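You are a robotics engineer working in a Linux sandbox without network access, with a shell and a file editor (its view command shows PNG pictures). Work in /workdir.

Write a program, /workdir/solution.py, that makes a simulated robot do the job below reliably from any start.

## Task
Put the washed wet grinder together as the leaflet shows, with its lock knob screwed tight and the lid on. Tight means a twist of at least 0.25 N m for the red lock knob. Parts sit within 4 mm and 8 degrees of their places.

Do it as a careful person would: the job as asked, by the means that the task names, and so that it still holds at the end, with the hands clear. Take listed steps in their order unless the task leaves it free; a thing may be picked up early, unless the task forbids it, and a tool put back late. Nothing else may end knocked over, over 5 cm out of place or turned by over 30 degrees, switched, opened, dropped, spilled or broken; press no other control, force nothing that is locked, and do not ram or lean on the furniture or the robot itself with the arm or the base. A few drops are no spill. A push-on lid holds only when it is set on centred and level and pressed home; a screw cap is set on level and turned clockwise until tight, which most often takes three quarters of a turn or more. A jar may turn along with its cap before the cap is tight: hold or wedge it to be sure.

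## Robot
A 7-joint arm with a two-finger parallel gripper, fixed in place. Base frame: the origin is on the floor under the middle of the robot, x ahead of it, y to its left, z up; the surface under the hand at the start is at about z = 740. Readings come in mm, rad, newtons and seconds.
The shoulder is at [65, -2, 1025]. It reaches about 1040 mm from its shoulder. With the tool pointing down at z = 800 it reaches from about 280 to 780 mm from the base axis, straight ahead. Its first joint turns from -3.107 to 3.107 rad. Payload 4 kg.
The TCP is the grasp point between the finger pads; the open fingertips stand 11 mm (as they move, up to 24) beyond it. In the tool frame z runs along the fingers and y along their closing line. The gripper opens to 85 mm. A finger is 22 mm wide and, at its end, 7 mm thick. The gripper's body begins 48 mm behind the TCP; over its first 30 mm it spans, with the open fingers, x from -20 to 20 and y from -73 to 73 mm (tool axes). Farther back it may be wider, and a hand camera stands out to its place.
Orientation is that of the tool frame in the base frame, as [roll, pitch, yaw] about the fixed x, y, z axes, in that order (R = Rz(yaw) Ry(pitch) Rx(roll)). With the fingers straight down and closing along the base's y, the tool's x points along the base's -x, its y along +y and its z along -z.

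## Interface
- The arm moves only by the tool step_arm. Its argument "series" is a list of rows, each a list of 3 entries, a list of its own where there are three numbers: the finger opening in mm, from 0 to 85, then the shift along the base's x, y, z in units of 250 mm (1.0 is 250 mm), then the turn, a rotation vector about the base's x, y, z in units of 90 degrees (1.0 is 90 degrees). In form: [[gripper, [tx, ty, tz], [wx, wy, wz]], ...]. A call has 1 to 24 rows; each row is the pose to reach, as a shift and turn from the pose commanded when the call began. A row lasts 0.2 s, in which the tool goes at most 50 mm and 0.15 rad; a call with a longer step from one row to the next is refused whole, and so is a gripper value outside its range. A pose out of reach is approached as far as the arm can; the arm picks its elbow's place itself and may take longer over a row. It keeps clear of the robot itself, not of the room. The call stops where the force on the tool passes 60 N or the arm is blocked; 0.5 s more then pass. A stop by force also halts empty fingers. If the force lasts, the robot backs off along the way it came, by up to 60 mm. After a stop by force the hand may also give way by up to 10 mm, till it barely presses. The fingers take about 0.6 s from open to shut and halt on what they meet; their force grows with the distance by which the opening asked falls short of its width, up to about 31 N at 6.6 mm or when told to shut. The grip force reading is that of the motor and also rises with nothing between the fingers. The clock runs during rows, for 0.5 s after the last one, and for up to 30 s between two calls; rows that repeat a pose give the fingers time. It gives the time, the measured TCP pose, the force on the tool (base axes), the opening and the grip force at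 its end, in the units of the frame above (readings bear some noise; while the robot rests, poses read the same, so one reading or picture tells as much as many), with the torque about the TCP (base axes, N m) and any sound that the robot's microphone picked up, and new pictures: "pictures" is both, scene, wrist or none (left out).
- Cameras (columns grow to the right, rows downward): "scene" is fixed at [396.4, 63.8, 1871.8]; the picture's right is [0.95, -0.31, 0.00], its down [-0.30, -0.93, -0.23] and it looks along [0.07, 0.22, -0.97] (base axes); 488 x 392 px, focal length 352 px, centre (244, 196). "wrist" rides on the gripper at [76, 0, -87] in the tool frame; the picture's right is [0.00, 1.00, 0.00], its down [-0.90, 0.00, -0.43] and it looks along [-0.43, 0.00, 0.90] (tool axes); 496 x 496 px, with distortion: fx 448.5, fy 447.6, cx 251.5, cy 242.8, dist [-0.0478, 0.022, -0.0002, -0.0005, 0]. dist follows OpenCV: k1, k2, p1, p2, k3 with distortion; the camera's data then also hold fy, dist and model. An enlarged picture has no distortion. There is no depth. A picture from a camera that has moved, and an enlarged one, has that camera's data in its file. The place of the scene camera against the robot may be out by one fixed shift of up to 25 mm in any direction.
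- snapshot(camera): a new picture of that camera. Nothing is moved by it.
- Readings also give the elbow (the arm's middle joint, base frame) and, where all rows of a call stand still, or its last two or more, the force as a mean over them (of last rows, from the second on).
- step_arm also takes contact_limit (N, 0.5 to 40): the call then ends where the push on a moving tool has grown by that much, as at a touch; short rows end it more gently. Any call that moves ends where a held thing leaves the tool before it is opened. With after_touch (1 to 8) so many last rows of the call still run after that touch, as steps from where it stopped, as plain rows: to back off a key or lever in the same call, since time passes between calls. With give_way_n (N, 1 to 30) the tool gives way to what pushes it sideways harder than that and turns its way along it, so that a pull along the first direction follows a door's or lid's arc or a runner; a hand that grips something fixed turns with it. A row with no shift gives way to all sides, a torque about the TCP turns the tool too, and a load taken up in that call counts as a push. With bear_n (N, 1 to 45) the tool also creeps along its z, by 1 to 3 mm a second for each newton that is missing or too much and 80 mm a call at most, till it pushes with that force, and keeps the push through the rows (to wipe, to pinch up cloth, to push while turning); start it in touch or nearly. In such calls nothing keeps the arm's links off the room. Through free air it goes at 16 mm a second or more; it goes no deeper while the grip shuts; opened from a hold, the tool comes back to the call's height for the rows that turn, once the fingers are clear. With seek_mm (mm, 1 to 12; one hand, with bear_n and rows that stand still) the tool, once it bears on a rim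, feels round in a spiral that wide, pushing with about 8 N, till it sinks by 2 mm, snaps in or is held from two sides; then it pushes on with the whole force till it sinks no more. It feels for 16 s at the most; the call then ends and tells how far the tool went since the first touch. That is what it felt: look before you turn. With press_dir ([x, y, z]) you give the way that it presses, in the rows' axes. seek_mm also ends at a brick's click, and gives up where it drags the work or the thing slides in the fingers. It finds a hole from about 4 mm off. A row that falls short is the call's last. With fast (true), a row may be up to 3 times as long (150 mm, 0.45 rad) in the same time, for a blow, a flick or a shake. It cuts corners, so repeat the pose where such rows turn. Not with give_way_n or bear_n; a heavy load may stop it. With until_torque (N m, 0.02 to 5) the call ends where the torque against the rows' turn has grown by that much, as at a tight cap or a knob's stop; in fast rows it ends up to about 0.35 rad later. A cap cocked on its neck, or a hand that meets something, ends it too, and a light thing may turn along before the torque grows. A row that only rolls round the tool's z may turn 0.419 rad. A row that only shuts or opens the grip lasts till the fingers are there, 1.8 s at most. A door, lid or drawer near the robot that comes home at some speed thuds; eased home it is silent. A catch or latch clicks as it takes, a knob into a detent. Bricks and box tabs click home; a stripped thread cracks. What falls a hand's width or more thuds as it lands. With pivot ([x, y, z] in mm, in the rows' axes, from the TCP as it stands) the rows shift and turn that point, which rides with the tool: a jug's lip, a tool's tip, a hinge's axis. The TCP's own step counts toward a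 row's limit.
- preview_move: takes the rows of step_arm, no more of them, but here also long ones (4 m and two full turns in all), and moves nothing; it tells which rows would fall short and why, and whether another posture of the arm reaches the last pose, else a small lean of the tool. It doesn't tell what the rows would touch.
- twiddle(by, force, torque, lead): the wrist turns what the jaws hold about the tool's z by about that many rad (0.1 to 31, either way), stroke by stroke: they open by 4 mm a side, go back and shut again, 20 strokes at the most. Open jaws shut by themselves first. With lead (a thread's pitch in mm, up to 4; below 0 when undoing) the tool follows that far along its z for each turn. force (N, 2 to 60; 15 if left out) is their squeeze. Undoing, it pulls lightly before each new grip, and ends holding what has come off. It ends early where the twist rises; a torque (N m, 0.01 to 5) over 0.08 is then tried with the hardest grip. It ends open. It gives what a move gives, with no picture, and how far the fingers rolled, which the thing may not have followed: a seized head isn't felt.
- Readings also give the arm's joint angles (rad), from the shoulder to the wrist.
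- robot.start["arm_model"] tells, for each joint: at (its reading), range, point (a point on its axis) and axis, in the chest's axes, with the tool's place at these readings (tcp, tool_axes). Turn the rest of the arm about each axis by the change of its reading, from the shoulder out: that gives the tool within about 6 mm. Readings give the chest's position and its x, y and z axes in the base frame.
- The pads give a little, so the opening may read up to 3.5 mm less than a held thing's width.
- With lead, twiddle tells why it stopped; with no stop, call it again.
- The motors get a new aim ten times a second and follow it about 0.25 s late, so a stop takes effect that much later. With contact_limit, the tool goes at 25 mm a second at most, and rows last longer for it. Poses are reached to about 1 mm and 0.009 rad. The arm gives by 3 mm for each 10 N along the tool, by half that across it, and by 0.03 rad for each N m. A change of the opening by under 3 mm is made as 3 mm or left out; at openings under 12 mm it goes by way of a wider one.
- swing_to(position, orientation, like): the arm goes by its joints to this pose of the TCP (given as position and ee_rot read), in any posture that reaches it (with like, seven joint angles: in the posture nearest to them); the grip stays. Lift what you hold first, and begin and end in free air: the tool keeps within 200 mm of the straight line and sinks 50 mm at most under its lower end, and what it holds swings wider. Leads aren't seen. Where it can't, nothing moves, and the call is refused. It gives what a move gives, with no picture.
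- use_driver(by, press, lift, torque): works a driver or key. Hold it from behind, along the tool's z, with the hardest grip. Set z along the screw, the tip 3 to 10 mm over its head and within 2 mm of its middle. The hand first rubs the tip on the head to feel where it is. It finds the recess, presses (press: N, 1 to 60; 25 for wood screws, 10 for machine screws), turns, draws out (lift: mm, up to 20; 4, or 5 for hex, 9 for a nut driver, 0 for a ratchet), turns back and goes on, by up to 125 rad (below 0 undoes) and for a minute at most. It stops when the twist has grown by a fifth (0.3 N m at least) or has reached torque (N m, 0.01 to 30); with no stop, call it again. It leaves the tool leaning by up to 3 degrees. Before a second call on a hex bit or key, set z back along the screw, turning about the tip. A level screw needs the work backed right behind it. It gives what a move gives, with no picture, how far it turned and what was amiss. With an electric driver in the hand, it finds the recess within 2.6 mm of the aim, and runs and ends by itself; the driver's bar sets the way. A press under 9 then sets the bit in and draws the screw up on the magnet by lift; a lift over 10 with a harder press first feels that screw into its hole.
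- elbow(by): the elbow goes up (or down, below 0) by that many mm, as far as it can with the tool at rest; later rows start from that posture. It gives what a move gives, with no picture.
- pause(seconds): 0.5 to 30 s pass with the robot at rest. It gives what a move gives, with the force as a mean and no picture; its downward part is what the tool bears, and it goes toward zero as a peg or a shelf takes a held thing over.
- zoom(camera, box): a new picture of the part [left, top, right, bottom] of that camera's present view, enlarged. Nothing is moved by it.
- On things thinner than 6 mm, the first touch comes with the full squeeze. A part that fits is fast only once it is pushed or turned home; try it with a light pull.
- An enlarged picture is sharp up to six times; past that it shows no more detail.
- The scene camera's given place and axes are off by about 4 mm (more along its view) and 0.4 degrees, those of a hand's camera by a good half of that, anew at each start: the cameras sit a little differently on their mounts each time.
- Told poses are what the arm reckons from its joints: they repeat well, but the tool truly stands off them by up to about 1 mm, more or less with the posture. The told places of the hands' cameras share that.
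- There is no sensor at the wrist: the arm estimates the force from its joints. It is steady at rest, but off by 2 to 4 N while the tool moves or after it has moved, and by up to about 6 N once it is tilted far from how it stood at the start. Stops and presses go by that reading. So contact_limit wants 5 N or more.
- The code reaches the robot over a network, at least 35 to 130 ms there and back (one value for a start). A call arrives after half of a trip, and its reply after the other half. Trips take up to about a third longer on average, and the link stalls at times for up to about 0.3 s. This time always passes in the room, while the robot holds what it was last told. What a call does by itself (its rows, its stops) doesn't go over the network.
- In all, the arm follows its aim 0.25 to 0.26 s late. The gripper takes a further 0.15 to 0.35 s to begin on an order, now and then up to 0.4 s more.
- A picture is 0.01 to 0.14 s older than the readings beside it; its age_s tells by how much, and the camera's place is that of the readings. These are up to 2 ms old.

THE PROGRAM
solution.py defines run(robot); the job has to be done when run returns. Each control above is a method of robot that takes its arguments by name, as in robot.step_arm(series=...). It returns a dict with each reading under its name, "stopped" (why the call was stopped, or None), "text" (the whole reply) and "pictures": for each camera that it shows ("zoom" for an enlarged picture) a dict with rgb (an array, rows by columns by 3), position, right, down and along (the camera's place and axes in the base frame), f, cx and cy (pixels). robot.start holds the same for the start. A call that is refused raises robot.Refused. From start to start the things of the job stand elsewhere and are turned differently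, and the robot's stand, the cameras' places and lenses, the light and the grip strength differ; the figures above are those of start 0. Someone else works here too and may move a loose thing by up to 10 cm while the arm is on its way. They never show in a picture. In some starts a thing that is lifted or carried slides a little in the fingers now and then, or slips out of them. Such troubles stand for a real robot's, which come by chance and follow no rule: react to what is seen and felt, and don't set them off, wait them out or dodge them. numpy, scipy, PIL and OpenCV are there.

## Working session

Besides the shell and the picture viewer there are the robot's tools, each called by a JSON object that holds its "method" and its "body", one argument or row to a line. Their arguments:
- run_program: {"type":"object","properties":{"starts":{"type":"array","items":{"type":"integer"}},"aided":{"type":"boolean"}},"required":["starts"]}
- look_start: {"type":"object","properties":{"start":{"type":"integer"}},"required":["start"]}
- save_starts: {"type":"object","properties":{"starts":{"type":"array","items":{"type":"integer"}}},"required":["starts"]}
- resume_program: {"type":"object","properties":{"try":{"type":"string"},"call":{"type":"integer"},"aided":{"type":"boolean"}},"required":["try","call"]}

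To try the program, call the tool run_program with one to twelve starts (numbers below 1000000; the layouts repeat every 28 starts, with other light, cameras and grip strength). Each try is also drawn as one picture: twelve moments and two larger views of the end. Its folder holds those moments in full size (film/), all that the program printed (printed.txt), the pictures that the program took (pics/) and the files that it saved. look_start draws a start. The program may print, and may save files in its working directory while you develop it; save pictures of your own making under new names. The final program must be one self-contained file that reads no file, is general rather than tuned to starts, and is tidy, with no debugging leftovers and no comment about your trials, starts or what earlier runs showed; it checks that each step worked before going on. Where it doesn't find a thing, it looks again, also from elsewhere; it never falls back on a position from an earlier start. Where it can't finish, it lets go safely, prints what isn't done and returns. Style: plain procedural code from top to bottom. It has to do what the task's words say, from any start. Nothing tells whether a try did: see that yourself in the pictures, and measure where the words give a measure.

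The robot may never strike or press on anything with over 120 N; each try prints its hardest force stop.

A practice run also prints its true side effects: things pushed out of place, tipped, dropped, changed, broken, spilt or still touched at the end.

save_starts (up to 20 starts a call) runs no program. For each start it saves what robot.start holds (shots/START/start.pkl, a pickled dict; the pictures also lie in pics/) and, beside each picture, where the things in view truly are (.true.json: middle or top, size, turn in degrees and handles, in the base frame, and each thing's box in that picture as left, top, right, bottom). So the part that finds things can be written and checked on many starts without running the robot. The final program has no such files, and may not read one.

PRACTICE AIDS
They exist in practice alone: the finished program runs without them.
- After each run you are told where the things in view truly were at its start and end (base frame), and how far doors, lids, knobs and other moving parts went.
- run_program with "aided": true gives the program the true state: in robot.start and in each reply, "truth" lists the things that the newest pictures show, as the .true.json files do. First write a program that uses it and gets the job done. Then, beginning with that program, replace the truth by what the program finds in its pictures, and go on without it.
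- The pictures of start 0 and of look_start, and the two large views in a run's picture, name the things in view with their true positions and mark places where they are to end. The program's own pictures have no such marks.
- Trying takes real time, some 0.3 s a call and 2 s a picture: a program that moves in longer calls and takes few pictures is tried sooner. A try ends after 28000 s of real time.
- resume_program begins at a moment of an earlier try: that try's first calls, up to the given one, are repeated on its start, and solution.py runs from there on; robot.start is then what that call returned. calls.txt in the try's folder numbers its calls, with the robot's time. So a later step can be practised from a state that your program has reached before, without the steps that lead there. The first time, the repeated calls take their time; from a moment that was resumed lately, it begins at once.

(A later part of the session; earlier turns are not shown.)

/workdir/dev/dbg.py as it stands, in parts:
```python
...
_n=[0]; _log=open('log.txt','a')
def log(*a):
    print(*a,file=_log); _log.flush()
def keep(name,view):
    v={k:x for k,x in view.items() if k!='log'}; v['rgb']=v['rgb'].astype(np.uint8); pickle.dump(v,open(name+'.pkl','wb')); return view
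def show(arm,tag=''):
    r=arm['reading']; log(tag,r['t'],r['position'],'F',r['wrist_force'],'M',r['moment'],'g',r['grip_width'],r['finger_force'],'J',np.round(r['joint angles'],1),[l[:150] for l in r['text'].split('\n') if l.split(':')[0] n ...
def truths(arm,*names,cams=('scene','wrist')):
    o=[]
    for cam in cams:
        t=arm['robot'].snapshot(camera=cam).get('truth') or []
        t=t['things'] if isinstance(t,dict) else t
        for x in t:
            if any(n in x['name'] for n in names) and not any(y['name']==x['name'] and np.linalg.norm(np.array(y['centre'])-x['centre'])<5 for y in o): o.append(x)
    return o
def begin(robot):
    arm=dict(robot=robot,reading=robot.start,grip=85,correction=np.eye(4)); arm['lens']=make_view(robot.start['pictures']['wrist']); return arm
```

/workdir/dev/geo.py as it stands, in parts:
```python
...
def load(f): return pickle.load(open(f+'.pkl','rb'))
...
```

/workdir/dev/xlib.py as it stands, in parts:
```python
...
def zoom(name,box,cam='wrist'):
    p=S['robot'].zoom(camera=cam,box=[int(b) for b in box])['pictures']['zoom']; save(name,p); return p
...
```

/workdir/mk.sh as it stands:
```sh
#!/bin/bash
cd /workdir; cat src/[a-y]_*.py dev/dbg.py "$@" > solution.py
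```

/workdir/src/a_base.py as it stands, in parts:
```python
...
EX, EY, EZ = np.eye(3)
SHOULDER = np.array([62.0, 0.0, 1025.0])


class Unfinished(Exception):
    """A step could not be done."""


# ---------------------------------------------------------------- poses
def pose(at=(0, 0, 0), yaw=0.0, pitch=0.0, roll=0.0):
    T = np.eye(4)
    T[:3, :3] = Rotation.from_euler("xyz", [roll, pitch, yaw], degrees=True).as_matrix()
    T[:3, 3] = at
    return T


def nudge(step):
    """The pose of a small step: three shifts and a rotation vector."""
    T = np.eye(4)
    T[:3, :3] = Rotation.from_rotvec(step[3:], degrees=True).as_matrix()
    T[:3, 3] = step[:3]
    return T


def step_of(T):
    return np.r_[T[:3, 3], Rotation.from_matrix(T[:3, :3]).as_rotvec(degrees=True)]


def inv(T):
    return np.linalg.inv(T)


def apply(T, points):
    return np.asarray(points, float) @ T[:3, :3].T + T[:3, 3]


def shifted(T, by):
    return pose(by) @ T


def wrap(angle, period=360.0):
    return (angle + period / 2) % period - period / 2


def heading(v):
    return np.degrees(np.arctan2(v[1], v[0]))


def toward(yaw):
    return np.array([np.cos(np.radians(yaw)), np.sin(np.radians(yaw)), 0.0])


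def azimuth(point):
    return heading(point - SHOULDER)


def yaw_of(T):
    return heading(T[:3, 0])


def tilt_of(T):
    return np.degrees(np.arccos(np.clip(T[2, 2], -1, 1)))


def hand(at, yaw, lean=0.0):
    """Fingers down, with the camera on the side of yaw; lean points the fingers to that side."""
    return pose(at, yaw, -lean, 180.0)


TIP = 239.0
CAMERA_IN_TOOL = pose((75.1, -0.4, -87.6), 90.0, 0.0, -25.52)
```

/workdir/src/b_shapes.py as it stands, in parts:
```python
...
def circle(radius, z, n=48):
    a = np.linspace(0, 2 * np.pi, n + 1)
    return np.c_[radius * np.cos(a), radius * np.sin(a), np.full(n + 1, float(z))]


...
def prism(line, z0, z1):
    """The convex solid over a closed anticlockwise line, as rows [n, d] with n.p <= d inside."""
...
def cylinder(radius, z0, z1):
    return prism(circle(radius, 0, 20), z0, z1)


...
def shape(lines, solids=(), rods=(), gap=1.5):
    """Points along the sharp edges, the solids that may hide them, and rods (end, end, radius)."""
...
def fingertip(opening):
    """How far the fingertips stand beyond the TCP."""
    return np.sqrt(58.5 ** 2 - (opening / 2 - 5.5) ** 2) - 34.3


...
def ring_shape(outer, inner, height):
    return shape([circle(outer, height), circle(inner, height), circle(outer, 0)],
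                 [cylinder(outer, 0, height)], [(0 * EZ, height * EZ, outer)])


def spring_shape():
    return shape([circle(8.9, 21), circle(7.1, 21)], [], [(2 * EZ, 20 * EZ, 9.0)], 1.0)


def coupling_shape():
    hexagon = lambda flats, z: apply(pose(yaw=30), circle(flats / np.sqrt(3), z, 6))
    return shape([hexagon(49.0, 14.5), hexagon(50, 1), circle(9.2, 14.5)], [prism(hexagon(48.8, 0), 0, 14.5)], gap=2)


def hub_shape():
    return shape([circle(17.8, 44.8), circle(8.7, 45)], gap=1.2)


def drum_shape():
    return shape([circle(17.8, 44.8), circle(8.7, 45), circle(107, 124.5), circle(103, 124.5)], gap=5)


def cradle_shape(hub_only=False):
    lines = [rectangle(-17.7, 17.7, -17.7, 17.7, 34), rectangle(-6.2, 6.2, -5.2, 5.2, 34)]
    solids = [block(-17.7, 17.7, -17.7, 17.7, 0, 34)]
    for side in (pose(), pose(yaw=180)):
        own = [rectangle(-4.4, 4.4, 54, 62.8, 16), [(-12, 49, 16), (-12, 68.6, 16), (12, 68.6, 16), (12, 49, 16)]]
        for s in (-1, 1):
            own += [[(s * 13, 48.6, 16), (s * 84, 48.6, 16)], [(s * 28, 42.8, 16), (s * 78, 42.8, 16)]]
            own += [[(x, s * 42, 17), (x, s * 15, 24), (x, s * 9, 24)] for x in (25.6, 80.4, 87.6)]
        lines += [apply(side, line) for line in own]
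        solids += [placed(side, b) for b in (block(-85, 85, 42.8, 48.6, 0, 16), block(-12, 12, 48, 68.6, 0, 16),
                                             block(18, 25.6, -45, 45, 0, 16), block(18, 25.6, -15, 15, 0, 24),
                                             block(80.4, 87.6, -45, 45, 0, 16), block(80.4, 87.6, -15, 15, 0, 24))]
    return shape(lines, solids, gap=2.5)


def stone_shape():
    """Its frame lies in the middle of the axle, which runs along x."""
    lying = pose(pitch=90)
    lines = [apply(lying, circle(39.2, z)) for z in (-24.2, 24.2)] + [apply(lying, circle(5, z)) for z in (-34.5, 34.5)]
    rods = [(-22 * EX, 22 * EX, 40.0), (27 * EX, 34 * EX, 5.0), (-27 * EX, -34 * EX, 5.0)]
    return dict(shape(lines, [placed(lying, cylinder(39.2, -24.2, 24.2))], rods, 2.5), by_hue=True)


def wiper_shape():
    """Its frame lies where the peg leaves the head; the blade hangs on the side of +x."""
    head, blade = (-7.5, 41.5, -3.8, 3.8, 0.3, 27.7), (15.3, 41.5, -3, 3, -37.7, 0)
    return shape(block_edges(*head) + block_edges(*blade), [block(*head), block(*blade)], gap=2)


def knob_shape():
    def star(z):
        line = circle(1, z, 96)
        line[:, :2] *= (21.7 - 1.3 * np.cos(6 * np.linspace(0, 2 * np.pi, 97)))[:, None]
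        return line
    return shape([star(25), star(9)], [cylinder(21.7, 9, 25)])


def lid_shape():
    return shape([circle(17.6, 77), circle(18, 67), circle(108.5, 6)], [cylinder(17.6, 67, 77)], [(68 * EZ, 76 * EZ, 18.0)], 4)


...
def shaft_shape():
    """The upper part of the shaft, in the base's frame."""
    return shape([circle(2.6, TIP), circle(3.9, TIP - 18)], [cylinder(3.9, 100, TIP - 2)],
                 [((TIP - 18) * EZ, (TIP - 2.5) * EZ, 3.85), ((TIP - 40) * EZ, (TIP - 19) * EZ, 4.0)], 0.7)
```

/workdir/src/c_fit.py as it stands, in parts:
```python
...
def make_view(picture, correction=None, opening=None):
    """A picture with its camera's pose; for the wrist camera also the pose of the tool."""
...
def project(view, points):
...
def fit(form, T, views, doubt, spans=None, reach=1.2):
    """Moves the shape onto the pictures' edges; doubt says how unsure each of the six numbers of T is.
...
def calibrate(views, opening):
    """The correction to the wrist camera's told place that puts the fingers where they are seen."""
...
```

```bash
cd /workdir && python3 - <<'E'
import pickle,json,glob,numpy as np
s=pickle.load(open('shots/3/start.pkl','rb'))
print([j['range'] for j in s['arm_model']['joints']] if 'joints' in s['arm_model'] else s['arm_model'].keys())
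zs=set()
for k in range(30):
    d=json.load(open(f'shots/{k}/pics/000_scene.true.json')); t=d['things'] if isinstance(d,dict) else d
    for x in t:
        if x['name'] in('grinder base','brass collar'): zs.add((x['name'],tuple(x['foot_top_z'])))
print(zs)
E
cat > src/f_arm.py <<'E'
# ---------------------------------------------------------------- the arm and its cameras

def tool_pose(arm):
    reading = arm["reading"]
    return pose(reading["position"], *np.degrees(reading["ee_rot"][::-1]))


def opening(arm):
    return arm["reading"]["grip_width"]


def send(arm, steps, **options):
    """One call of step_arm through steps from the present pose. Tells whether it ran to its end."""
    rows = [[float(arm["grip"]), (s[:3] / 250).tolist(), (s[3:] / 90).tolist()] for s in steps]
    arm["reading"] = arm["robot"].step_arm(series=rows, **options)
    return not arm["reading"]["stopped"]


def grip(arm, width):
    arm["grip"] = width
    send(arm, np.zeros((3, 6)))
    return opening(arm)


def slide(arm, by, stride=20.0, **options):
    """A straight move that leaves the tool's attitude alone. The arm takes whole millimetres."""
    by = np.round(by)
    n = int(np.ceil(np.linalg.norm(by) / stride))
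    way = np.round(np.linspace(np.zeros(6), np.r_[by, 0, 0, 0], n + 1))
    return all(send(arm, way[k + 1:k + 25] - way[k], **options) for k in range(0, n, 24))


def follow(arm, poses, **options):
    """Goes through the poses. Tells whether it got to the last one."""
    for k in range(0, len(poses), 24):
        now = tool_pose(arm)
        steps = [np.r_[T[:3, 3] - now[:3, 3], step_of(T @ inv(now))[3:]] for T in poses[k:k + 24]]
        if not send(arm, steps, **options):
            return False
        miss = step_of(inv(tool_pose(arm)) @ poses[k + len(steps) - 1])
        if np.linalg.norm(miss[:3]) > 8 or np.linalg.norm(miss[3:]) > 2:
            return False
    return True


def wrist_of(T):
    return T[:3, 3] - 310 * T[:3, 2]


def stretch(T):
    """How far the wrist is from the shoulder at this pose."""
    return np.linalg.norm(wrist_of(T) - SHOULDER)


def within_reach(T):
    """The pose, drawn in toward the robot as far as the arm's length calls for."""
    out = wrist_of(T) - SHOULDER
    room = np.sqrt(max(REACH ** 2 - out[2] ** 2, 200.0 ** 2))
    return shifted(T, -max(0, np.hypot(*out[:2]) - room) * toward(heading(out)))


def lean_and_yaw(T):
    """Splits the tool's attitude into a lean from the vertical (a rotation vector) and a yaw."""
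    axis = np.cross(-EZ, T[:3, 2])
    sine = np.linalg.norm(axis)
    lean = axis / max(sine, 1e-9) * np.degrees(np.arctan2(sine, -T[2, 2]))
    return lean, heading(Rotation.from_rotvec(-lean, degrees=True).apply(T[:3, 0]))


def wrist_turn(T):
    """About what the last joint reads at this pose."""
    return wrap(lean_and_yaw(T)[1] - azimuth(wrist_of(T)))


def path(start, goal, stride, turn=6.0):
    """Poses from start to goal, round the robot, turning the way that the wrist allows."""
    def polar(T):
        lean, yaw = lean_and_yaw(T)
        out = T[:3, 3] - SHOULDER
        return np.r_[heading(out), np.hypot(*out[:2]), out[2], yaw, apply(pose(yaw=-yaw), lean)]

    a, b = polar(start), polar(goal)
    spin = wrap(b[3] - a[3])
    if abs(spin) > 25:
        spin += 360 * round((b[0] - a[0] + wrist_turn(goal) - wrist_turn(start) - spin) / 360)
    b[3] = a[3] + spin
    d = b - a
    length = np.linalg.norm([np.radians(d[0]) * max(a[1], b[1]), d[1], d[2]])
    n = int(max(1, np.ceil(length / stride), np.ceil((abs(spin) + np.linalg.norm(d[4:])) / turn)))
    return [pose(SHOULDER + p[1] * toward(p[0]) + p[2] * EZ, p[3]) @ nudge(np.r_[0, 0, 0, p[4:]]) @ hand((0, 0, 0), 0)
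            for p in np.linspace(a, b, n + 1)[1:]]


def move(arm, goal, stride=30.0, **options):
    return follow(arm, path(tool_pose(arm), goal, stride), **options)


def travel(arm, goal, height=CLEAR_HEIGHT, stride=36.0):
    """Up to the height, across, and down to the goal."""
    start = tool_pose(arm)
    corners = [start] + [within_reach(shifted(T, max(0, height - T[2, 3]) * EZ)) for T in (start, goal)] + [goal]
    poses = [T for a, b in zip(corners, corners[1:]) for T in path(a, b, stride)]
    return follow(arm, [within_reach(T) for T in poses[:-1]] + [goal])


def wrist_view(arm, box=None):
    if box is None:
        picture = arm["robot"].snapshot(camera="wrist")["pictures"]["wrist"]
    else:
        picture = arm["robot"].zoom(camera="wrist", box=[int(v) for v in box])["pictures"]["zoom"]
    return make_view(picture, arm["correction"], opening(arm))


def close_view(arm, point, radius):
    """An enlarged picture of the ball of that radius round the point."""
    view = dict(arm["lens"], camera=tool_pose(arm) @ CAMERA_IN_TOOL @ arm["correction"])
    size = view["rgb"].shape[0]
    half = np.clip(radius * view["focal"][0] / max(apply(inv(view["camera"]), point)[2], 50), 42, size / 2)
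    middle = np.clip(project(view, point), half, size - half)
    return wrist_view(arm, np.r_[middle - half, middle + half])


def aimed_at(point, yaw, lean, distance):
    """The tool's pose at which the wrist camera looks at the point from that distance."""
    T = hand((0, 0, 0), yaw, lean)
    return shifted(T, point - apply(T @ CAMERA_IN_TOOL, distance * EZ))


E
python3 - <<'E'
import re
s=open('/workdir/src/a_base.py').read()
s=s.replace('''SHOULDER = np.array([62.0, 0.0, 1025.0])
''','''SHOULDER = np.array([62.0, 0.0, 1025.0])
REACH = 724.0  # of the wrist, from the shoulder
TABLE = 740.0
TRAY = TABLE + 4
TIP = 239.0  # of the grinder's shaft, over the table
CLEAR_HEIGHT = TABLE + TIP + 60
''').replace("TIP = 239.0\nCAMERA","CAMERA")
open('/workdir/src/a_base.py','w').write(s)
s=open('/workdir/src/b_shapes.py').read()
s=s.replace("def cradle_shape(hub_only=False)","def cradle_shape()")
s=s.replace("hexagon(49.0, 14.5), hexagon(50, 1), circle(9.2, 14.5)], [prism(hexagon(48.8, 0), 0, 14.5)]","hexagon(49.6, 14.7), hexagon(50, 0.5), circle(9.0, 14.8)], [prism(hexagon(49.4, 0), 0, 14.7)]")
s=s.replace("circle(107, 124.5), circle(103, 124.5)","circle(107, 125), circle(103, 125)")
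s=s.replace("(-7.5, 41.5, -3.8, 3.8, 0.3, 27.7), (15.3, 41.5, -3, 3, -37.7, 0)","(-7.5, 41.5, -3.8, 3.8, 3, 27.7), (15.3, 41.5, -3, 3, -37.7, 3)")
s=s.replace("[star(25), star(9)], [cylinder(21.7, 9, 25)]","[star(25), star(11.5)], [cylinder(21.7, 11.5, 25)]")
open('/workdir/src/b_shapes.py','w').write(s)
E
tail -30 dev/e5.py; cat runs/009_start3/log.txt | cut -c1-260 | head -12
```

```text
dict_keys(['at', 'range', 'point', 'axis', 'slides', 'tcp', 'tool_axes'])
{('brass collar', (744.0, 753.0)), ('grinder base', (740.0, 979.0))}
def run(robot):
    arm=begin(robot)
    g=hand((640,75,1050),7,19)
    swing(arm,g); move(arm,g)
    T0=wrist_view(arm,[200,200,300,300])['tool']
    cmd=np.zeros(6)
    def st(d,n=1,**kw):
        d=np.array(d,float); cmd[:]+=d
        arm['reading']=robot.step_arm(series=[[85,list(d[:3]*(k+1)/n/250),list(d[3:]*(k+1)/n/90)] for k in range(n)],**kw)
        T=wrist_view(arm,[200,200,300,300])['tool']
        log('cmd',cmd,'got',np.r_[T[:3,3]-T0[:3,3],step_of(T@inv(T0))[3:]])
    for k in range(8): st([.25,0,0,0,0,0])
    for k in range(5): st([-.25,0.25,0,0,0,0])
    for k in range(5): st([0,0,0,0,.2,0])
    for k in range(4): st([0,0,-5,0,0,0],5,contact_limit=8)
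    st([0,0,0,0,0,0]);st([0,0,0,0,0,0],5)
    st([0,0,0.3,0,0,0]);st([0,0,0.3,0,0,0]);st([0,0,0.3,0,0,0])
cmd [0.25 0.   0.   0.   0.   0.  ] got [ 0.07  0.37  0.58 -0.01 -0.04  0.02]
cmd [0.5 0.  0.  0.  0.  0. ] got [ 0.15  0.38  0.48 -0.01 -0.02  0.01]
cmd [0.75 0.   0.   0.   0.   0.  ] got [ 1.14  0.26  0.29 -0.01 -0.02  0.02]
cmd [1. 0. 0. 0. 0. 0.] got [ 1.05  0.27  0.18 -0.01 -0.02  0.02]
cmd [1.25 0.   0.   0.   0.   0.  ] got [ 1.06  0.26  0.28 -0.01 -0.03  0.02]
cmd [1.5 0.  0.  0.  0.  0. ] got [ 1.05  0.27  0.28 -0.01 -0.02  0.02]
cmd [1.75 0.   0.   0.   0.   0.  ] got [ 1.06  0.26  0.28 -0.01 -0.03  0.02]
cmd [2. 0. 0. 0. 0. 0.] got [ 2.22  0.09  0.69  0.   -0.01  0.02]
cmd [1.75 0.25 0.   0.   0.   0.  ] got [ 2.12  0.1   0.49  0.01 -0.01  0.02]
cmd [1.5 0.5 0.  0.  0.  0. ] got [ 1.27  0.28  0.28 -0.01 -0.03  0.01]
cmd [1.25 0.75 0.   0.   0.   0.  ] got [ 1.17  1.09  0.48 -0.05 -0.04  0.03]
cmd [1. 1. 0. 0. 0. 0.] got [ 1.13  0.93  0.19 -0.03 -0.02  0.01]
```

```bash
cd /workdir && python3 -c "
import pickle;s=pickle.load(open('shots/3/start.pkl','rb'));print(s['arm_model']['range'])"
cat > src/d_parts.py <<'E'
# ---------------------------------------------------------------- the parts

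def kind(form, radius, height, width, period=0, **grip_place):
    """period: the turn after which the part looks the same (0 if round); width: what the fingers close on."""
    grip_place = dict(dict(lean=0, clear=2.0, ahead=0.0, spare=16, hover=32, yaws=None), **grip_place)
    return dict(form=form, radius=radius, height=height, width=width, period=period, **grip_place)


PARTS = {
    "coupling": kind(coupling_shape(), 29, 15, 50, 60, lean=21, yaws=np.arange(6) * 60 + 90),
    "drum": kind(hub_shape(), 18, 45, 35, lean=19, clear=27.0, ahead=2.5, hover=40),
    "washer": kind(ring_shape(18, 8.7, 10), 18, 10, 35, lean=20, clear=1.5),
    "cradle": kind(cradle_shape(), 95, 34, 51, 180, lean=20, clear=3.0, ahead=18.0, hover=50, yaws=[90, 270]),
    "stone": kind(stone_shape(), 50, 40, 80, 180, clear=-4.5, hover=60, yaws=[0, 180]),
    "wiper": kind(wiper_shape(), 45, 28, 8, 360, clear=9.0, ahead=-8.0, spare=22, yaws=[0, 180]),
    "sleeve": kind(ring_shape(15, 4.7, 20), 15, 20, 29, clear=5.0),
    "spring": kind(spring_shape(), 12, 22, 17.5, lean=10, clear=4.0),
    "collar": kind(ring_shape(16, 4.7, 9), 16, 9, 31, lean=8, clear=1.5, ahead=-2.0),
    "knob": kind(knob_shape(), 23, 25, 43, 60, clear=9.0, yaws=np.arange(6) * 60),
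    "lid": kind(lid_shape(), 110, 77, 35, clear=62.0),
}


E
cat > src/h_steps.py <<'E'
# ---------------------------------------------------------------- taking and setting parts

def pinch(part, T, yaw, lean):
    """The tool's pose for a grip across the part's upright axis.

    The axis passes `ahead` mm in front of the fingertips' middle, and their lowest corner is `clear` mm over the part's origin.
    """
    R = hand((0, 0, 0), yaw, lean)
    rise = part["clear"] + (part["ahead"] + 11) * np.sin(np.radians(lean))
    return shifted(R, T[:3, 3] + rise * EZ - apply(R, (part["ahead"], 0, fingertip(part["width"]))))


def grasp_for(part, T, yaw=None):
    """The grip that leans least and lets the arm reach the part and hover over it."""
    facing = azimuth(T[:3, 3])
    if yaw is None:
        yaws = [facing] if part["yaws"] is None else yaw_of(T) + np.array(part["yaws"])
        yaw = min(yaws, key=lambda y: abs(wrap(y - facing)))
    for lean in np.arange(part["lean"], 46):
        grasp = pinch(part, T, yaw, lean)
        if max(stretch(grasp), stretch(shifted(grasp, part["hover"] * EZ))) < REACH - 4:
            break
    return grasp


def measure(arm, part, T, doubt, spans=None):
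    view = close_view(arm, T[:3, 3] + part["height"] / 2 * EZ, part["radius"] + 12)
    keep("m%03d" % _n[0], view); _n[0] += 1
    turns = 1.0 if part["period"] else 0.0
    scale = np.array([1, 1, 1, 1, 1, turns])
    found, share = fit(part["form"], T, [view], doubt * scale, None if spans is None else spans * scale)
    log(" measure", _n[0] - 1, found[:3, 3], "yaw %.1f tilt %.1f share %.2f" % (yaw_of(found), tilt_of(found), share), "moved", step_of(inv(T) @ found))
    return found, share


def take(arm, world, name, T, plan=grasp_for):
    """Picks the part up and gives its pose in the tool's frame."""
    part = PARTS[name]
    hover = shifted(plan(part, T), part["hover"] * EZ)
    arm["grip"] = min(85, part["width"] + part["spare"])
    travel(arm, hover)
    T, share = measure(arm, part, T, np.array([5, 5, 0.5, 0.3, 0.3, 5]), np.array([5, 5, 0, 0, 0, 5]))
    grasp = plan(part, T)
    move(arm, shifted(grasp, part["hover"] * EZ))
    way = grasp[:3, 3] - tool_pose(arm)[:3, 3]
    slide(arm, way * [1, 1, 0] + np.minimum(way[2] + 6, 0) * EZ, 5, contact_limit=8)
    slide(arm, grasp[:3, 3] - tool_pose(arm)[:3, 3], 2, contact_limit=8)
    show(arm, "down"); log(" miss", step_of(inv(grasp) @ tool_pose(arm)))
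    grip(arm, 0)
    show(arm, "shut")
    held = inv(tool_pose(arm)) @ T
    held[1, 3] = 0
    slide(arm, 40 * EZ, 8)
    show(arm, "lifted")
    return held


def feel_held(arm, name, held):
    """The held part's pose in the tool's frame, as the camera sees it now."""
    tool = tool_pose(arm)
    T, share = measure(arm, PARTS[name], tool @ held, np.array([3, 3, 0.7, 2, 2, 3]), np.array([3, 3, 0, 0, 0, 0]))
    log(" held", (inv(tool) @ T)[:3, 3], "was", held[:3, 3])
    return inv(tool) @ T


def sight_shaft(arm, world, attitude, middle, spots):
    """Finds the shaft's tip from beside it, with the tool in the attitude that it will work in.

    The spots say where the tip is to stand from the tool's point `middle`: ahead, to the left and above.
    """
    base, views = world["base"], []
    tip = apply(base, TIP * EZ)
    for spot in spots:
        goal = shifted(attitude, tip - apply(attitude, middle) - apply(pose(yaw=yaw_of(attitude)), spot))
        if views:
            slide(arm, goal[:3, 3] - tool_pose(arm)[:3, 3], 30)
        else:
            travel(arm, goal, goal[2, 3] + 20)
        views.append(close_view(arm, tip - 10 * EZ, 18))
        keep("s%03d" % _n[0], views[-1]); _n[0] += 1
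    found, share = fit(shaft_shape(), base, views, [5, 5, 0.7, 0, 0, 0], [4, 4, 0, 0, 0, 0], 0.8)
    log(" shaft", _n[0] - 2, apply(found, TIP * EZ), "share %.2f" % share)
    world["base"] = found


def height_of(arm, held):
    return (tool_pose(arm) @ held)[2, 3]


def lower(arm, held, z, stride):
    """Lowers the held part to the height z. Tells whether it got there without a touch."""
    way = z - height_of(arm, held)
    return way > -0.5 or slide(arm, way * EZ, stride, contact_limit=6)


def pass_edge(arm, held, edge, aim, depth=4):
    """Lowers the held part past an edge at that height; where it is caught, tries the places round the aim."""
    lower(arm, held, edge + 4, 5)
    off = (aim - (tool_pose(arm) @ held)[:3, 3]) * [1, 1, 0]
    places = [np.array([x, y, 0]) for x in range(-6, 7) for y in range(-6, 7)]
    at = np.zeros(3)
    for k, place in enumerate(sorted(places, key=lambda p: np.linalg.norm(p - off))[:21]):
        slide(arm, place - at + max(0, edge + 2 - height_of(arm, held)) * EZ)
        at = place
        through = lower(arm, held, edge - depth, 1)
        log("  edge", edge, k, place, "off", off[:2], "z %.1f" % height_of(arm, held), arm["reading"]["wrist_force"], through)
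        if through or height_of(arm, held) < edge - depth + 1:
            return True
        slide(arm, max(2, edge + 2 - height_of(arm, held)) * EZ)
    return False


def carrying(held, at, yaw):
    """The tool's pose that holds the part upright at that place, with that yaw."""
    return pose(at, yaw) @ inv(held)


def put_on_shaft(arm, world, name, held, yaw, edges, low, spots):
    part = PARTS[name]
    attitude = carrying(held, (0, 0, 0), yaw)
    if spots:
        sight_shaft(arm, world, attitude, held[:3, 3], spots)
    tip = apply(world["base"], TIP * EZ)
    if not spots:
        travel(arm, carrying(held, tip + 14 * EZ, yaw), height_of_tool(held, tip[2] + 30), 25)
    held = feel_held(arm, name, held)
    goal = carrying(held, tip + 8 * EZ, yaw)
    if np.linalg.norm(step_of(inv(goal) @ tool_pose(arm))[3:]) > 1.0:
        move(arm, goal)
    slide(arm, tip + 8 * EZ - (tool_pose(arm) @ held)[:3, 3])
    foot = world["base"][2, 3]
    for edge in edges:
        if not pass_edge(arm, held, foot + edge, tip):
            raise Unfinished("the %s does not go onto the shaft" % name)
    if lower(arm, held, foot + low + 3, 5):
        lower(arm, held, foot + low, 1)
    show(arm, "low %.1f" % height_of(arm, held))
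    grip(arm, part["width"] + 10)
    slide(arm, (tip[2] + 45 - tool_pose(arm)[2, 3]) * EZ, 20)
    show(arm, "up")


def height_of_tool(held, z):
    return z + inv(held)[2, 3]


E
cat > dev/p1.py <<'E'
TN={'coupling':'coupling','drum':'grinder drum','washer':'washer','cradle':'cradle','stone':'stone','wiper':'wiper','sleeve':'sleeve','spring':'spring','collar':'collar','knob':'knob','lid':'lid'}
def tpose(x,name):
    T=pose((x['centre'][0],x['centre'][1],x['foot_top_z'][0]),x['yaw'])
    if name=='stone': T[2,3]=x['centre'][2]
    if name=='wiper': T=T@pose((0,-17,38),90)
    return T
def tell(arm,*names):
    for x in truths(arm,*[TN[n] for n in names]): log('TRUE',x['name'],x['centre'],x['yaw'],x['tilt'],x['foot_top_z'])
def setup(robot):
    arm=begin(robot); world={}
    if opening(arm)<84: grip(arm,85)
    arm['correction'],s=calibrate([wrist_view(arm,b) for b in ([0,290,150,440],[346,290,496,440])],85.3)
    all_=truths(arm,'',cams=('scene',))
    b=[x for x in all_ if 'base' in x['name']][0]
    world['base']=pose((*b['centre'][:2],740),b['yaw'])@pose((-48,0,0))
    for n in TN: world[n]=[tpose(x,n) for x in all_ if TN[n] in x['name'] and 'base' not in x['name'] and (n!='drum' or 'lid' not in x['name'])]
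    return arm,world
def side_yaw(world):
    b=world['base']; return min(yaw_of(b)+np.array([90,-90]),key=lambda y:abs(wrap(y-azimuth(b[:3,3]))))
def yaw_for(held,hand_yaw):
    return hand_yaw-yaw_of(inv(held))
E
cat > dev/r1.py <<'E'
def run(robot):
    arm,world=setup(robot)
    side=side_yaw(world)
    held=take(arm,world,'coupling',world['coupling'][0])
    yaw=yaw_of(world['base']); yaw+=60*round(wrap(yaw_for(held,side)-yaw)/60)
    put_on_shaft(arm,world,'coupling',held,yaw,[239,142],112,[(42,30,-15),(42,-30,-15)])
    tell(arm,'coupling')
    held=take(arm,world,'drum',world['drum'][0])
    put_on_shaft(arm,world,'drum',held,yaw_for(held,side),[239-13,142-13],80,[])
    tell(arm,'coupling','drum')
    held=take(arm,world,'washer',world['washer'][0])
    put_on_shaft(arm,world,'washer',held,yaw_for(held,side),[239,142],131,[(32,30,-15),(32,-30,-15)])
    tell(arm,'washer')
    held=take(arm,world,'cradle',world['cradle'][0])
    yaw=yaw_of(world['base']); yaw+=180*round(wrap(yaw_for(held,side)-yaw)/180)
    put_on_shaft(arm,world,'cradle',held,yaw,[239,176],140,[(22,55,-15),(22,-55,-15)])
    tell(arm,'cradle')
E
./mk.sh dev/p1.py dev/r1.py
```

```text
[[-3.05433, 3.05433], [-2.19911, 2.19911], [-3.05433, 3.05433], [0.03491, 2.53073], [-3.05433, 3.05433], [-2.04204, 2.04204], [-3.05433, 3.05433]]
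```

{"method": "run_program", "body": {
  "starts": [3],
  "aided": true
}}

```text
start 3: the program ran to its end; ended at 149 s after 97 calls; force stops 0; side effects: none; picture: runs/010_start3/film.png
truly, at the start (base frame, mm): grinder base middle [648.0, 27.0, 859.0], turned -86.0 degrees; black drive coupling middle [485.0, -265.0, 751.0], turned -90.0 degrees; grinder drum middle [548.0, 413.0, 806.0], turned -92.0 degrees; green washer middle [485.0, -335.0, 749.0], turned -90.0 degrees; roller cradle middle [790.0, -335.0, 761.0], turned -90.0 degrees; black sleeve middle [570.0, -260.0, 754.0], turned -90.0 degrees; coil spring middle [570.0, -325.0, 755.0], turned -90.0 degrees; brass collar middle [600.0, -475.0, 748.0], turned -90.0 degrees; clear drum lid middle [792.0, 404.0, 783.0], turned -92.0 degrees; roller stone middle [671.0, -280.0, 784.0], turned -90.0 degrees; orange wiper middle [506.0, -400.0, 777.0], turned -90.0 degrees; roller stone middle [671.0, -400.0, 784.0], turned -90.0 degrees; orange wiper middle [506.0, -470.0, 777.0], turned -90.0 degrees; red lock knob middle [710.0, -473.0, 756.0], turned -90.0 degrees
truly, at the end (base frame, mm): grinder base middle [648.0, 27.0, 859.0], turned -86.0 degrees; grinder drum middle [645.0, 75.0, 894.0], turned -130.0 degrees; green washer middle [645.0, 75.0, 883.0], turned -48.0 degrees; roller cradle middle [645.0, 76.0, 905.0], turned -86.0 degrees; black sleeve middle [570.0, -260.0, 754.0], turned -90.0 degrees; coil spring middle [570.0, -325.0, 755.0], turned -90.0 degrees; brass collar middle [600.0, -475.0, 748.0], turned -90.0 degrees; clear drum lid middle [792.0, 404.0, 783.0], turned -92.0 degrees; roller stone middle [671.0, -280.0, 784.0], turned -90.0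 degrees; orange wiper middle [506.0, -400.0, 777.0], turned -90.0 degrees; roller stone middle [671.0, -400.0, 784.0], turned -90.0 degrees; orange wiper middle [506.0, -470.0, 777.0], turned -90.0 degrees; red lock knob middle [710.0, -473.0, 756.0], turned -90.0 degrees; grinder leaflet middle [1011.0, 33.0, 873.0], turned -95.0 degrees; blue tray middle [670.0, 408.0, 746.0], turned -92.0 degrees
```

```bash
cd /workdir && cut -c1-200 runs/010_start3/log.txt | sed 's/J \[.*\] \[/[/'
```

```text
 measure 0 [ 484.68 -263.59  743.58] yaw -90.0 tilt 0.0 share 0.87 moved [-1.41 -0.32 -0.42 -0.03  0.02  0.02]
down 16.1 [480.1, -257.8, 769.8] F [1.3, -1.0, 0.1] M [0.12, 0.15, 0.1] g 66.3 0.1 []
 miss [ 0.45  1.07 -0.7  -0.13  0.08  0.11]
shut 17.6 [479.6, -257.6, 769.9] F [2.3, -2.1, -0.8] M [0.12, 0.28, 0.09] g 49.9 36.1 []
lifted 19.2 [479.8, -257.5, 809.9] F [2.3, -1.4, -1.7] M [0.03, 0.37, 0.14] g 49.9 36.5 []
 shaft 1 [644.24  75.26 978.78] share 0.72
 measure 3 [600.37 102.64 993.02] yaw -26.5 tilt 0.6 share 0.86 moved [-0.09  0.21 -0.37 -0.38  0.51 -0.22]
 held [-2.18 -0.23 27.71] was [-2.07  0.   27.35]
  edge 978.7786824416844 0 [0 0 0] off [0.07 0.01] z 975.6 [1.2, -1.8, 0.7] True
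  edge 881.7786824416844 0 [0 0 0] off [0.37 0.21] z 877.7 [1.0, -1.1, -0.4] True
low 851.9 37.8 [636.5, 74.6, 878.6] F [0.3, -1.6, -0.3] M [0.09, 0.1, 0.32] g 49.9 35.9 []
up 41.5 [636.0, 75.1, 1023.9] F [0.5, -1.1, -0.8] M [0.14, -0.03, 0.26] g 59.5 0.0 []
TRUE black drive coupling [643.0, 75.0, 833.0] -27.0 0 [825.0, 840.0]
 measure 4 [548.22 412.16 744.14] yaw -92.0 tilt 0.0 share 0.99 moved [ 0.83  0.24  0.14 -0.01 -0.   -0.  ]
down 50.1 [540.7, 406.0, 796.3] F [1.1, -0.7, 1.0] M [0.02, 0.21, 0.27] g 50.7 0.0 []
 miss [ 0.07 -0.16  0.16 -0.11 -0.21  0.06]
shut 51.6 [540.2, 406.0, 796.3] F [-1.8, -1.6, 1.3] M [0.04, 0.19, 0.05] g 35.6 35.8 []
lifted 54.0 [540.4, 406.3, 836.5] F [0.3, -0.5, -16.6] M [-0.04, 0.27, 0.19] g 35.6 36.2 []
 measure 5 [644.14  75.38 993.72] yaw -128.5 tilt 0.9 share 0.97 moved [-0.08  0.09  0.14  1.02  0.01 -0.  ]
 held [-7.19 -0.   52.52] was [-7.35  0.   52.62]
  edge 965.7786824416844 0 [0 0 0] off [-0.11 -0.42] z 961.2 [0.1, -1.6, -16.5] True
  edge 868.7786824416844 0 [ 1 -1  0] off [ 0.7  -0.52] z 864.2 [0.7, -1.5, -16.5] True
low 832.7 75.1 [633.5, 74.1, 884.7] F [0.1, -0.2, -12.5] M [-0.13, 0.37, 0.31] g 35.6 35.9 ["stopped in row 9: the force on the tool changed by as much as was as
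up 79.3 [634.6, 73.5, 1022.0] F [-1.1, -0.7, -0.8] M [0.07, -0.11, 0.22] g 45.2 0.1 []
TRUE black drive coupling [645.0, 76.0, 832.0] -24.0 0 [825.0, 840.0]
TRUE grinder drum [645.0, 75.0, 895.0] -129.0 1 [831.0, 959.0]
 measure 6 [ 484.61 -334.15  744.2 ] yaw -90.0 tilt 0.0 share 0.97 moved [-0.85 -0.39  0.2  -0.03  0.02  0.  ]
down 87.9 [478.7, -329.6, 771.8] F [2.8, -2.0, 0.9] M [0.27, 0.34, 0.28] g 51.2 0.1 []
 miss [ 0.63  0.09 -0.58 -0.15 -0.    0.16]
shut 89.4 [478.8, -329.6, 771.8] F [2.8, -2.0, 1.1] M [0.29, 0.36, 0.25] g 35.9 35.1 []
lifted 90.9 [478.6, -329.2, 811.1] F [1.2, -2.3, -0.4] M [0.23, 0.24, 0.26] g 35.9 36.2 []
 shaft 7 [644.07  75.54 978.84] share 0.73
 measure 9 [610.92 103.8  993.86] yaw -47.4 tilt 0.4 share 0.93 moved [0.32 0.89 0.14 0.21 0.24 0.  ]
 held [-1.62 -0.3  28.64] was [-2.5   0.   28.46]
  edge 978.844726635645 0 [0 1 0] off [-0.45  0.65] z 975.4 [-0.2, -2.1, 1.1] True
  edge 881.844726635645 0 [ 0 -1  0] off [-0.15 -0.95] z 878.6 [0.6, -1.9, 2.0] True
low 878.5 109.6 [636.0, 74.4, 905.9] F [0.2, -1.8, 0.8] M [0.11, -0.02, 0.27] g 35.9 35.8 ["stopped in row 1: the force on the tool changed by as much as was ask
up 112.9 [635.5, 74.3, 1024.0] F [0.6, -1.3, -0.5] M [0.11, 0.1, 0.33] g 44.7 0.1 []
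TRUE green washer [645.0, 75.0, 883.0] -47.0 0 [878.0, 888.0]
 measure 10 [ 789.97 -334.62  744.42] yaw -90.1 tilt 0.1 share 0.85 moved [-0.38 -0.03  0.42 -0.    0.08 -0.09]
down 122.2 [765.6, -334.6, 771.3] F [0.7, -1.4, -0.2] M [0.28, 0.19, 0.22] g 67.6 0.1 []
 miss [-0.13  0.01 -0.78 -0.03 -0.    0.19]
shut 123.9 [766.3, -335.0, 771.6] F [-0.3, -1.3, 0.6] M [0.18, 0.0, 0.13] g 54.1 35.6 []
lifted 125.5 [766.7, -335.0, 812.4] F [1.4, -1.4, -1.0] M [0.16, 0.23, 0.19] g 54.1 35.5 []
 shaft 11 [643.97  75.92 978.69] share 0.67
 measure 13 [618.48 128.76 994.16] yaw -86.1 tilt 0.2 share 0.73 moved [ 0.25  0.37  0.07  0.04 -0.07 -0.08]
 held [13.32  0.24 33.7 ] was [12.95  0.   33.64]
  edge 978.6910070495763 0 [0 1 0] off [0.15 0.69] z 974.9 [1.7, -1.7, -1.5] True
  edge 915.6910070495763 0 [1 0 0] off [ 0.55 -0.31] z 910.8 [0.3, -2.0, -1.2] True
low 888.6 145.2 [620.7, 74.2, 915.6] F [0.4, -1.6, 1.4] M [0.03, 0.2, 0.19] g 54.1 35.6 ["stopped in row 6: the force on the tool changed by as much as was asked
up 148.4 [619.9, 74.5, 1024.0] F [2.2, -0.1, -0.9] M [-0.09, 0.25, 0.18] g 61.1 0.1 []
TRUE roller cradle [645.0, 76.0, 905.0] -86.0 0 [887.0, 923.0]
```

```bash
cd /workdir && sed -n 38,52p runs/010_start3/calls.txt | cut -c1-150
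cat > dev/r2.py <<'E'
def run(robot):
    arm=begin(robot); arm['grip']=0
    axis=np.array([644.3,75.2,0])
    slide(arm,3*EZ)
    T0=tool_pose(arm)
    for d in list(range(3,62,3)):
        move(arm,pose(axis,d)@pose(-axis)@T0)
        ok=slide(arm,-10*EZ,1,contact_limit=6)
        r=arm['reading']; t=[(x['yaw'],x['foot_top_z'][0]) for x in truths(arm,'coupling','grinder drum',cams=('wrist',))]
        log(d,ok,r['position'],r['wrist_force'],t)
        slide(arm,(T0[2,3]-r['position'][2])*EZ)
E
./mk.sh dev/p1.py dev/r2.py
```

```text
38 61.0 s zoom
39 61.8 s step_arm
40 63.1 s step_arm
41 65.3 s step_arm
42 69.5 s step_arm
43 70.3 s step_arm
44 72.6 s step_arm
45 75.1 s step_arm
46 77.4 s step_arm
47 79.3 s step_arm
48 79.4 s snapshot
49 79.4 s snapshot
50 84.2 s step_arm
51 84.2 s zoom
52 85.0 s step_arm
```

{"method": "resume_program", "body": {
  "try": "010_start3",
  "call": 45,
  "aided": true
}}

```text
start 3: the program crashed; ended at 75 s after 0 calls; force stops 0; side effects: grinder drum is still touched; picture: runs/011_start3/film.png
truly, at the start (base frame, mm): grinder base middle [648.0, 27.0, 859.0], turned -86.0 degrees; black drive coupling middle [485.0, -265.0, 751.0], turned -90.0 degrees; grinder drum middle [548.0, 413.0, 806.0], turned -92.0 degrees; green washer middle [485.0, -335.0, 749.0], turned -90.0 degrees; roller cradle middle [790.0, -335.0, 761.0], turned -90.0 degrees; black sleeve middle [570.0, -260.0, 754.0], turned -90.0 degrees; coil spring middle [570.0, -325.0, 755.0], turned -90.0 degrees; brass collar middle [600.0, -475.0, 748.0], turned -90.0 degrees; clear drum lid middle [792.0, 404.0, 783.0], turned -92.0 degrees; roller stone middle [671.0, -280.0, 784.0], turned -90.0 degrees; orange wiper middle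 [506.0, -400.0, 777.0], turned -90.0 degrees; roller stone middle [671.0, -400.0, 784.0], turned -90.0 degrees; orange wiper middle [506.0, -470.0, 777.0], turned -90.0 degrees; red lock knob middle [710.0, -473.0, 756.0], turned -90.0 degrees
truly, at the end (base frame, mm): grinder base middle [648.0, 27.0, 859.0], turned -86.0 degrees; grinder drum middle [644.0, 74.0, 895.0], turned -129.0 degrees; green washer middle [485.0, -335.0, 749.0], turned -90.0 degrees; roller cradle middle [790.0, -335.0, 761.0], turned -90.0 degrees; black sleeve middle [570.0, -260.0, 754.0], turned -90.0 degrees; coil spring middle [570.0, -325.0, 755.0], turned -90.0 degrees; brass collar middle [600.0, -475.0, 748.0], turned -90.0 degrees; clear drum lid middle [792.0, 404.0, 783.0], turned -92.0 degrees; roller stone middle [671.0, -280.0, 784.0], turned -90.0 degrees; orange wiper middle [506.0, -400.0, 777.0], turned -90.0 degrees; roller stone middle [671.0, -400.0, 784.0], turned -90.0 degrees; orange wiper middle [506.0, -470.0, 777.0], turned -90.0 degrees; red lock knob middle [710.0, -473.0, 756.0], turned -90.0 degrees; blue tray middle [670.0, 408.0, 746.0], turned -92.0 degrees; grinder leaflet middle [1011.0, 33.0, 873.0], turned -95.0 degrees
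Traceback (most recent call last):
  File "solution.py", line 769, in run
    arm=begin(robot); arm['grip']=0
  File "solution.py", line 746, in begin
    arm=dict(robot=robot,reading=robot.start,grip=85,correction=np.eye(4)); arm['lens']=make_view(robot.start['pictures']['wrist']); return arm
                                                                                                  ~~~~~~~~~~~~~~~~~~~~~~~^^^^^^^^^
KeyError: 'wrist'
```

```bash
cd /workdir && cat runs/011*/log.txt | cut -c1-150
```

```text
(no output)
```

```bash
cd /workdir && sed -i "s/make_view(robot.start\['pictures'\]\['wrist'\])/make_view(robot.snapshot(camera='wrist')['pictures']['wrist'])/" dev/dbg.py && ./mk.sh dev/p1.py dev/r2.py
```

```text
(no output)
```

{"method": "resume_program", "body": {
  "try": "010_start3",
  "call": 45,
  "aided": true
}}

```text
start 3: the program ran to its end; ended at 139 s after 76 calls; force stops 0; side effects: grinder drum is still touched; picture: runs/012_start3/film.png
truly, at the start (base frame, mm): grinder base middle [648.0, 27.0, 859.0], turned -86.0 degrees; black drive coupling middle [485.0, -265.0, 751.0], turned -90.0 degrees; grinder drum middle [548.0, 413.0, 806.0], turned -92.0 degrees; green washer middle [485.0, -335.0, 749.0], turned -90.0 degrees; roller cradle middle [790.0, -335.0, 761.0], turned -90.0 degrees; black sleeve middle [570.0, -260.0, 754.0], turned -90.0 degrees; coil spring middle [570.0, -325.0, 755.0], turned -90.0 degrees; brass collar middle [600.0, -475.0, 748.0], turned -90.0 degrees; clear drum lid middle [792.0, 404.0, 783.0], turned -92.0 degrees; roller stone middle [671.0, -280.0, 784.0], turned -90.0 degrees; orange wiper middle [506.0, -400.0, 777.0], turned -90.0 degrees; roller stone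 middle [671.0, -400.0, 784.0], turned -90.0 degrees; orange wiper middle [506.0, -470.0, 777.0], turned -90.0 degrees; red lock knob middle [710.0, -473.0, 756.0], turned -90.0 degrees
truly, at the end (base frame, mm): grinder base middle [648.0, 27.0, 859.0], turned -86.0 degrees; grinder drum middle [645.0, 76.0, 890.0], turned -81.0 degrees; green washer middle [485.0, -335.0, 749.0], turned -90.0 degrees; roller cradle middle [790.0, -335.0, 761.0], turned -90.0 degrees; black sleeve middle [570.0, -260.0, 754.0], turned -90.0 degrees; coil spring middle [570.0, -325.0, 755.0], turned -90.0 degrees; brass collar middle [600.0, -475.0, 748.0], turned -90.0 degrees; clear drum lid middle [792.0, 404.0, 783.0], turned -92.0 degrees; roller stone middle [671.0, -280.0, 784.0], turned -90.0 degrees; orange wiper middle [506.0, -400.0, 777.0], turned -90.0 degrees; roller stone middle [671.0, -400.0, 784.0], turned -90.0 degrees; orange wiper middle [506.0, -470.0, 777.0], turned -90.0 degrees; red lock knob middle [710.0, -473.0, 756.0], turned -90.0 degrees; grinder leaflet middle [1011.0, 33.0, 873.0], turned -95.0 degrees; blue tray middle [670.0, 408.0, 746.0], turned -92.0 degrees
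```

```bash
cd /workdir && cat runs/012*/log.txt | cut -c1-150
```

```text
3 False [634.5, 73.9, 885.4] [1.2, -0.9, -13.0] [(-126.0, 831.0)]
6 False [633.4, 72.9, 885.1] [-0.2, -0.3, -12.5] [(-123.0, 830.0)]
9 False [634.7, 72.6, 885.2] [-1.7, -1.0, -13.3] [(-120.0, 831.0)]
12 False [634.7, 72.0, 885.2] [1.3, 0.3, -12.9] [(-117.0, 830.0)]
15 False [634.4, 71.4, 885.1] [2.0, -0.7, -12.3] [(-115.0, 831.0)]
18 False [634.6, 70.8, 885.0] [0.4, -0.1, -12.5] [(-112.0, 830.0)]
21 False [634.5, 70.9, 884.8] [0.7, -0.3, -12.6] [(-110.0, 830.0)]
24 False [635.9, 70.1, 884.9] [-0.2, -0.1, -13.1] [(-107.0, 830.0)]
27 False [635.6, 69.5, 885.0] [1.0, 2.0, -12.9] [(-104.0, 830.0)]
30 False [635.4, 68.8, 885.1] [-0.7, 1.9, -14.2] [(-101.0, 830.0)]
33 False [636.3, 68.7, 885.5] [-0.3, 1.1, -13.0] [(-99.0, 831.0)]
36 False [636.0, 68.0, 885.3] [-1.5, 1.5, -12.9] [(-96.0, 829.0)]
39 False [637.0, 67.5, 884.9] [-0.1, 0.9, -13.5] [(-94.0, 829.0)]
42 False [637.4, 67.3, 885.2] [-0.2, 1.1, -12.3] [(-92.0, 829.0)]
45 False [637.5, 66.6, 883.7] [-0.6, 0.7, -14.0] [(-96.0, 826.0)]
48 False [638.7, 67.1, 883.4] [-0.9, -0.2, -12.0] [(-92.0, 826.0)]
51 False [639.0, 67.1, 883.3] [-0.4, -0.4, -12.7] [(-89.0, 827.0)]
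54 False [639.0, 65.8, 883.2] [-1.1, -0.2, -12.2] [(-87.0, 827.0)]
57 False [639.7, 66.0, 883.3] [-1.2, 0.3, -12.2] [(-83.0, 827.0)]
60 False [640.3, 65.9, 883.5] [0.4, 0.2, -12.9] [(-81.0, 826.0)]
```

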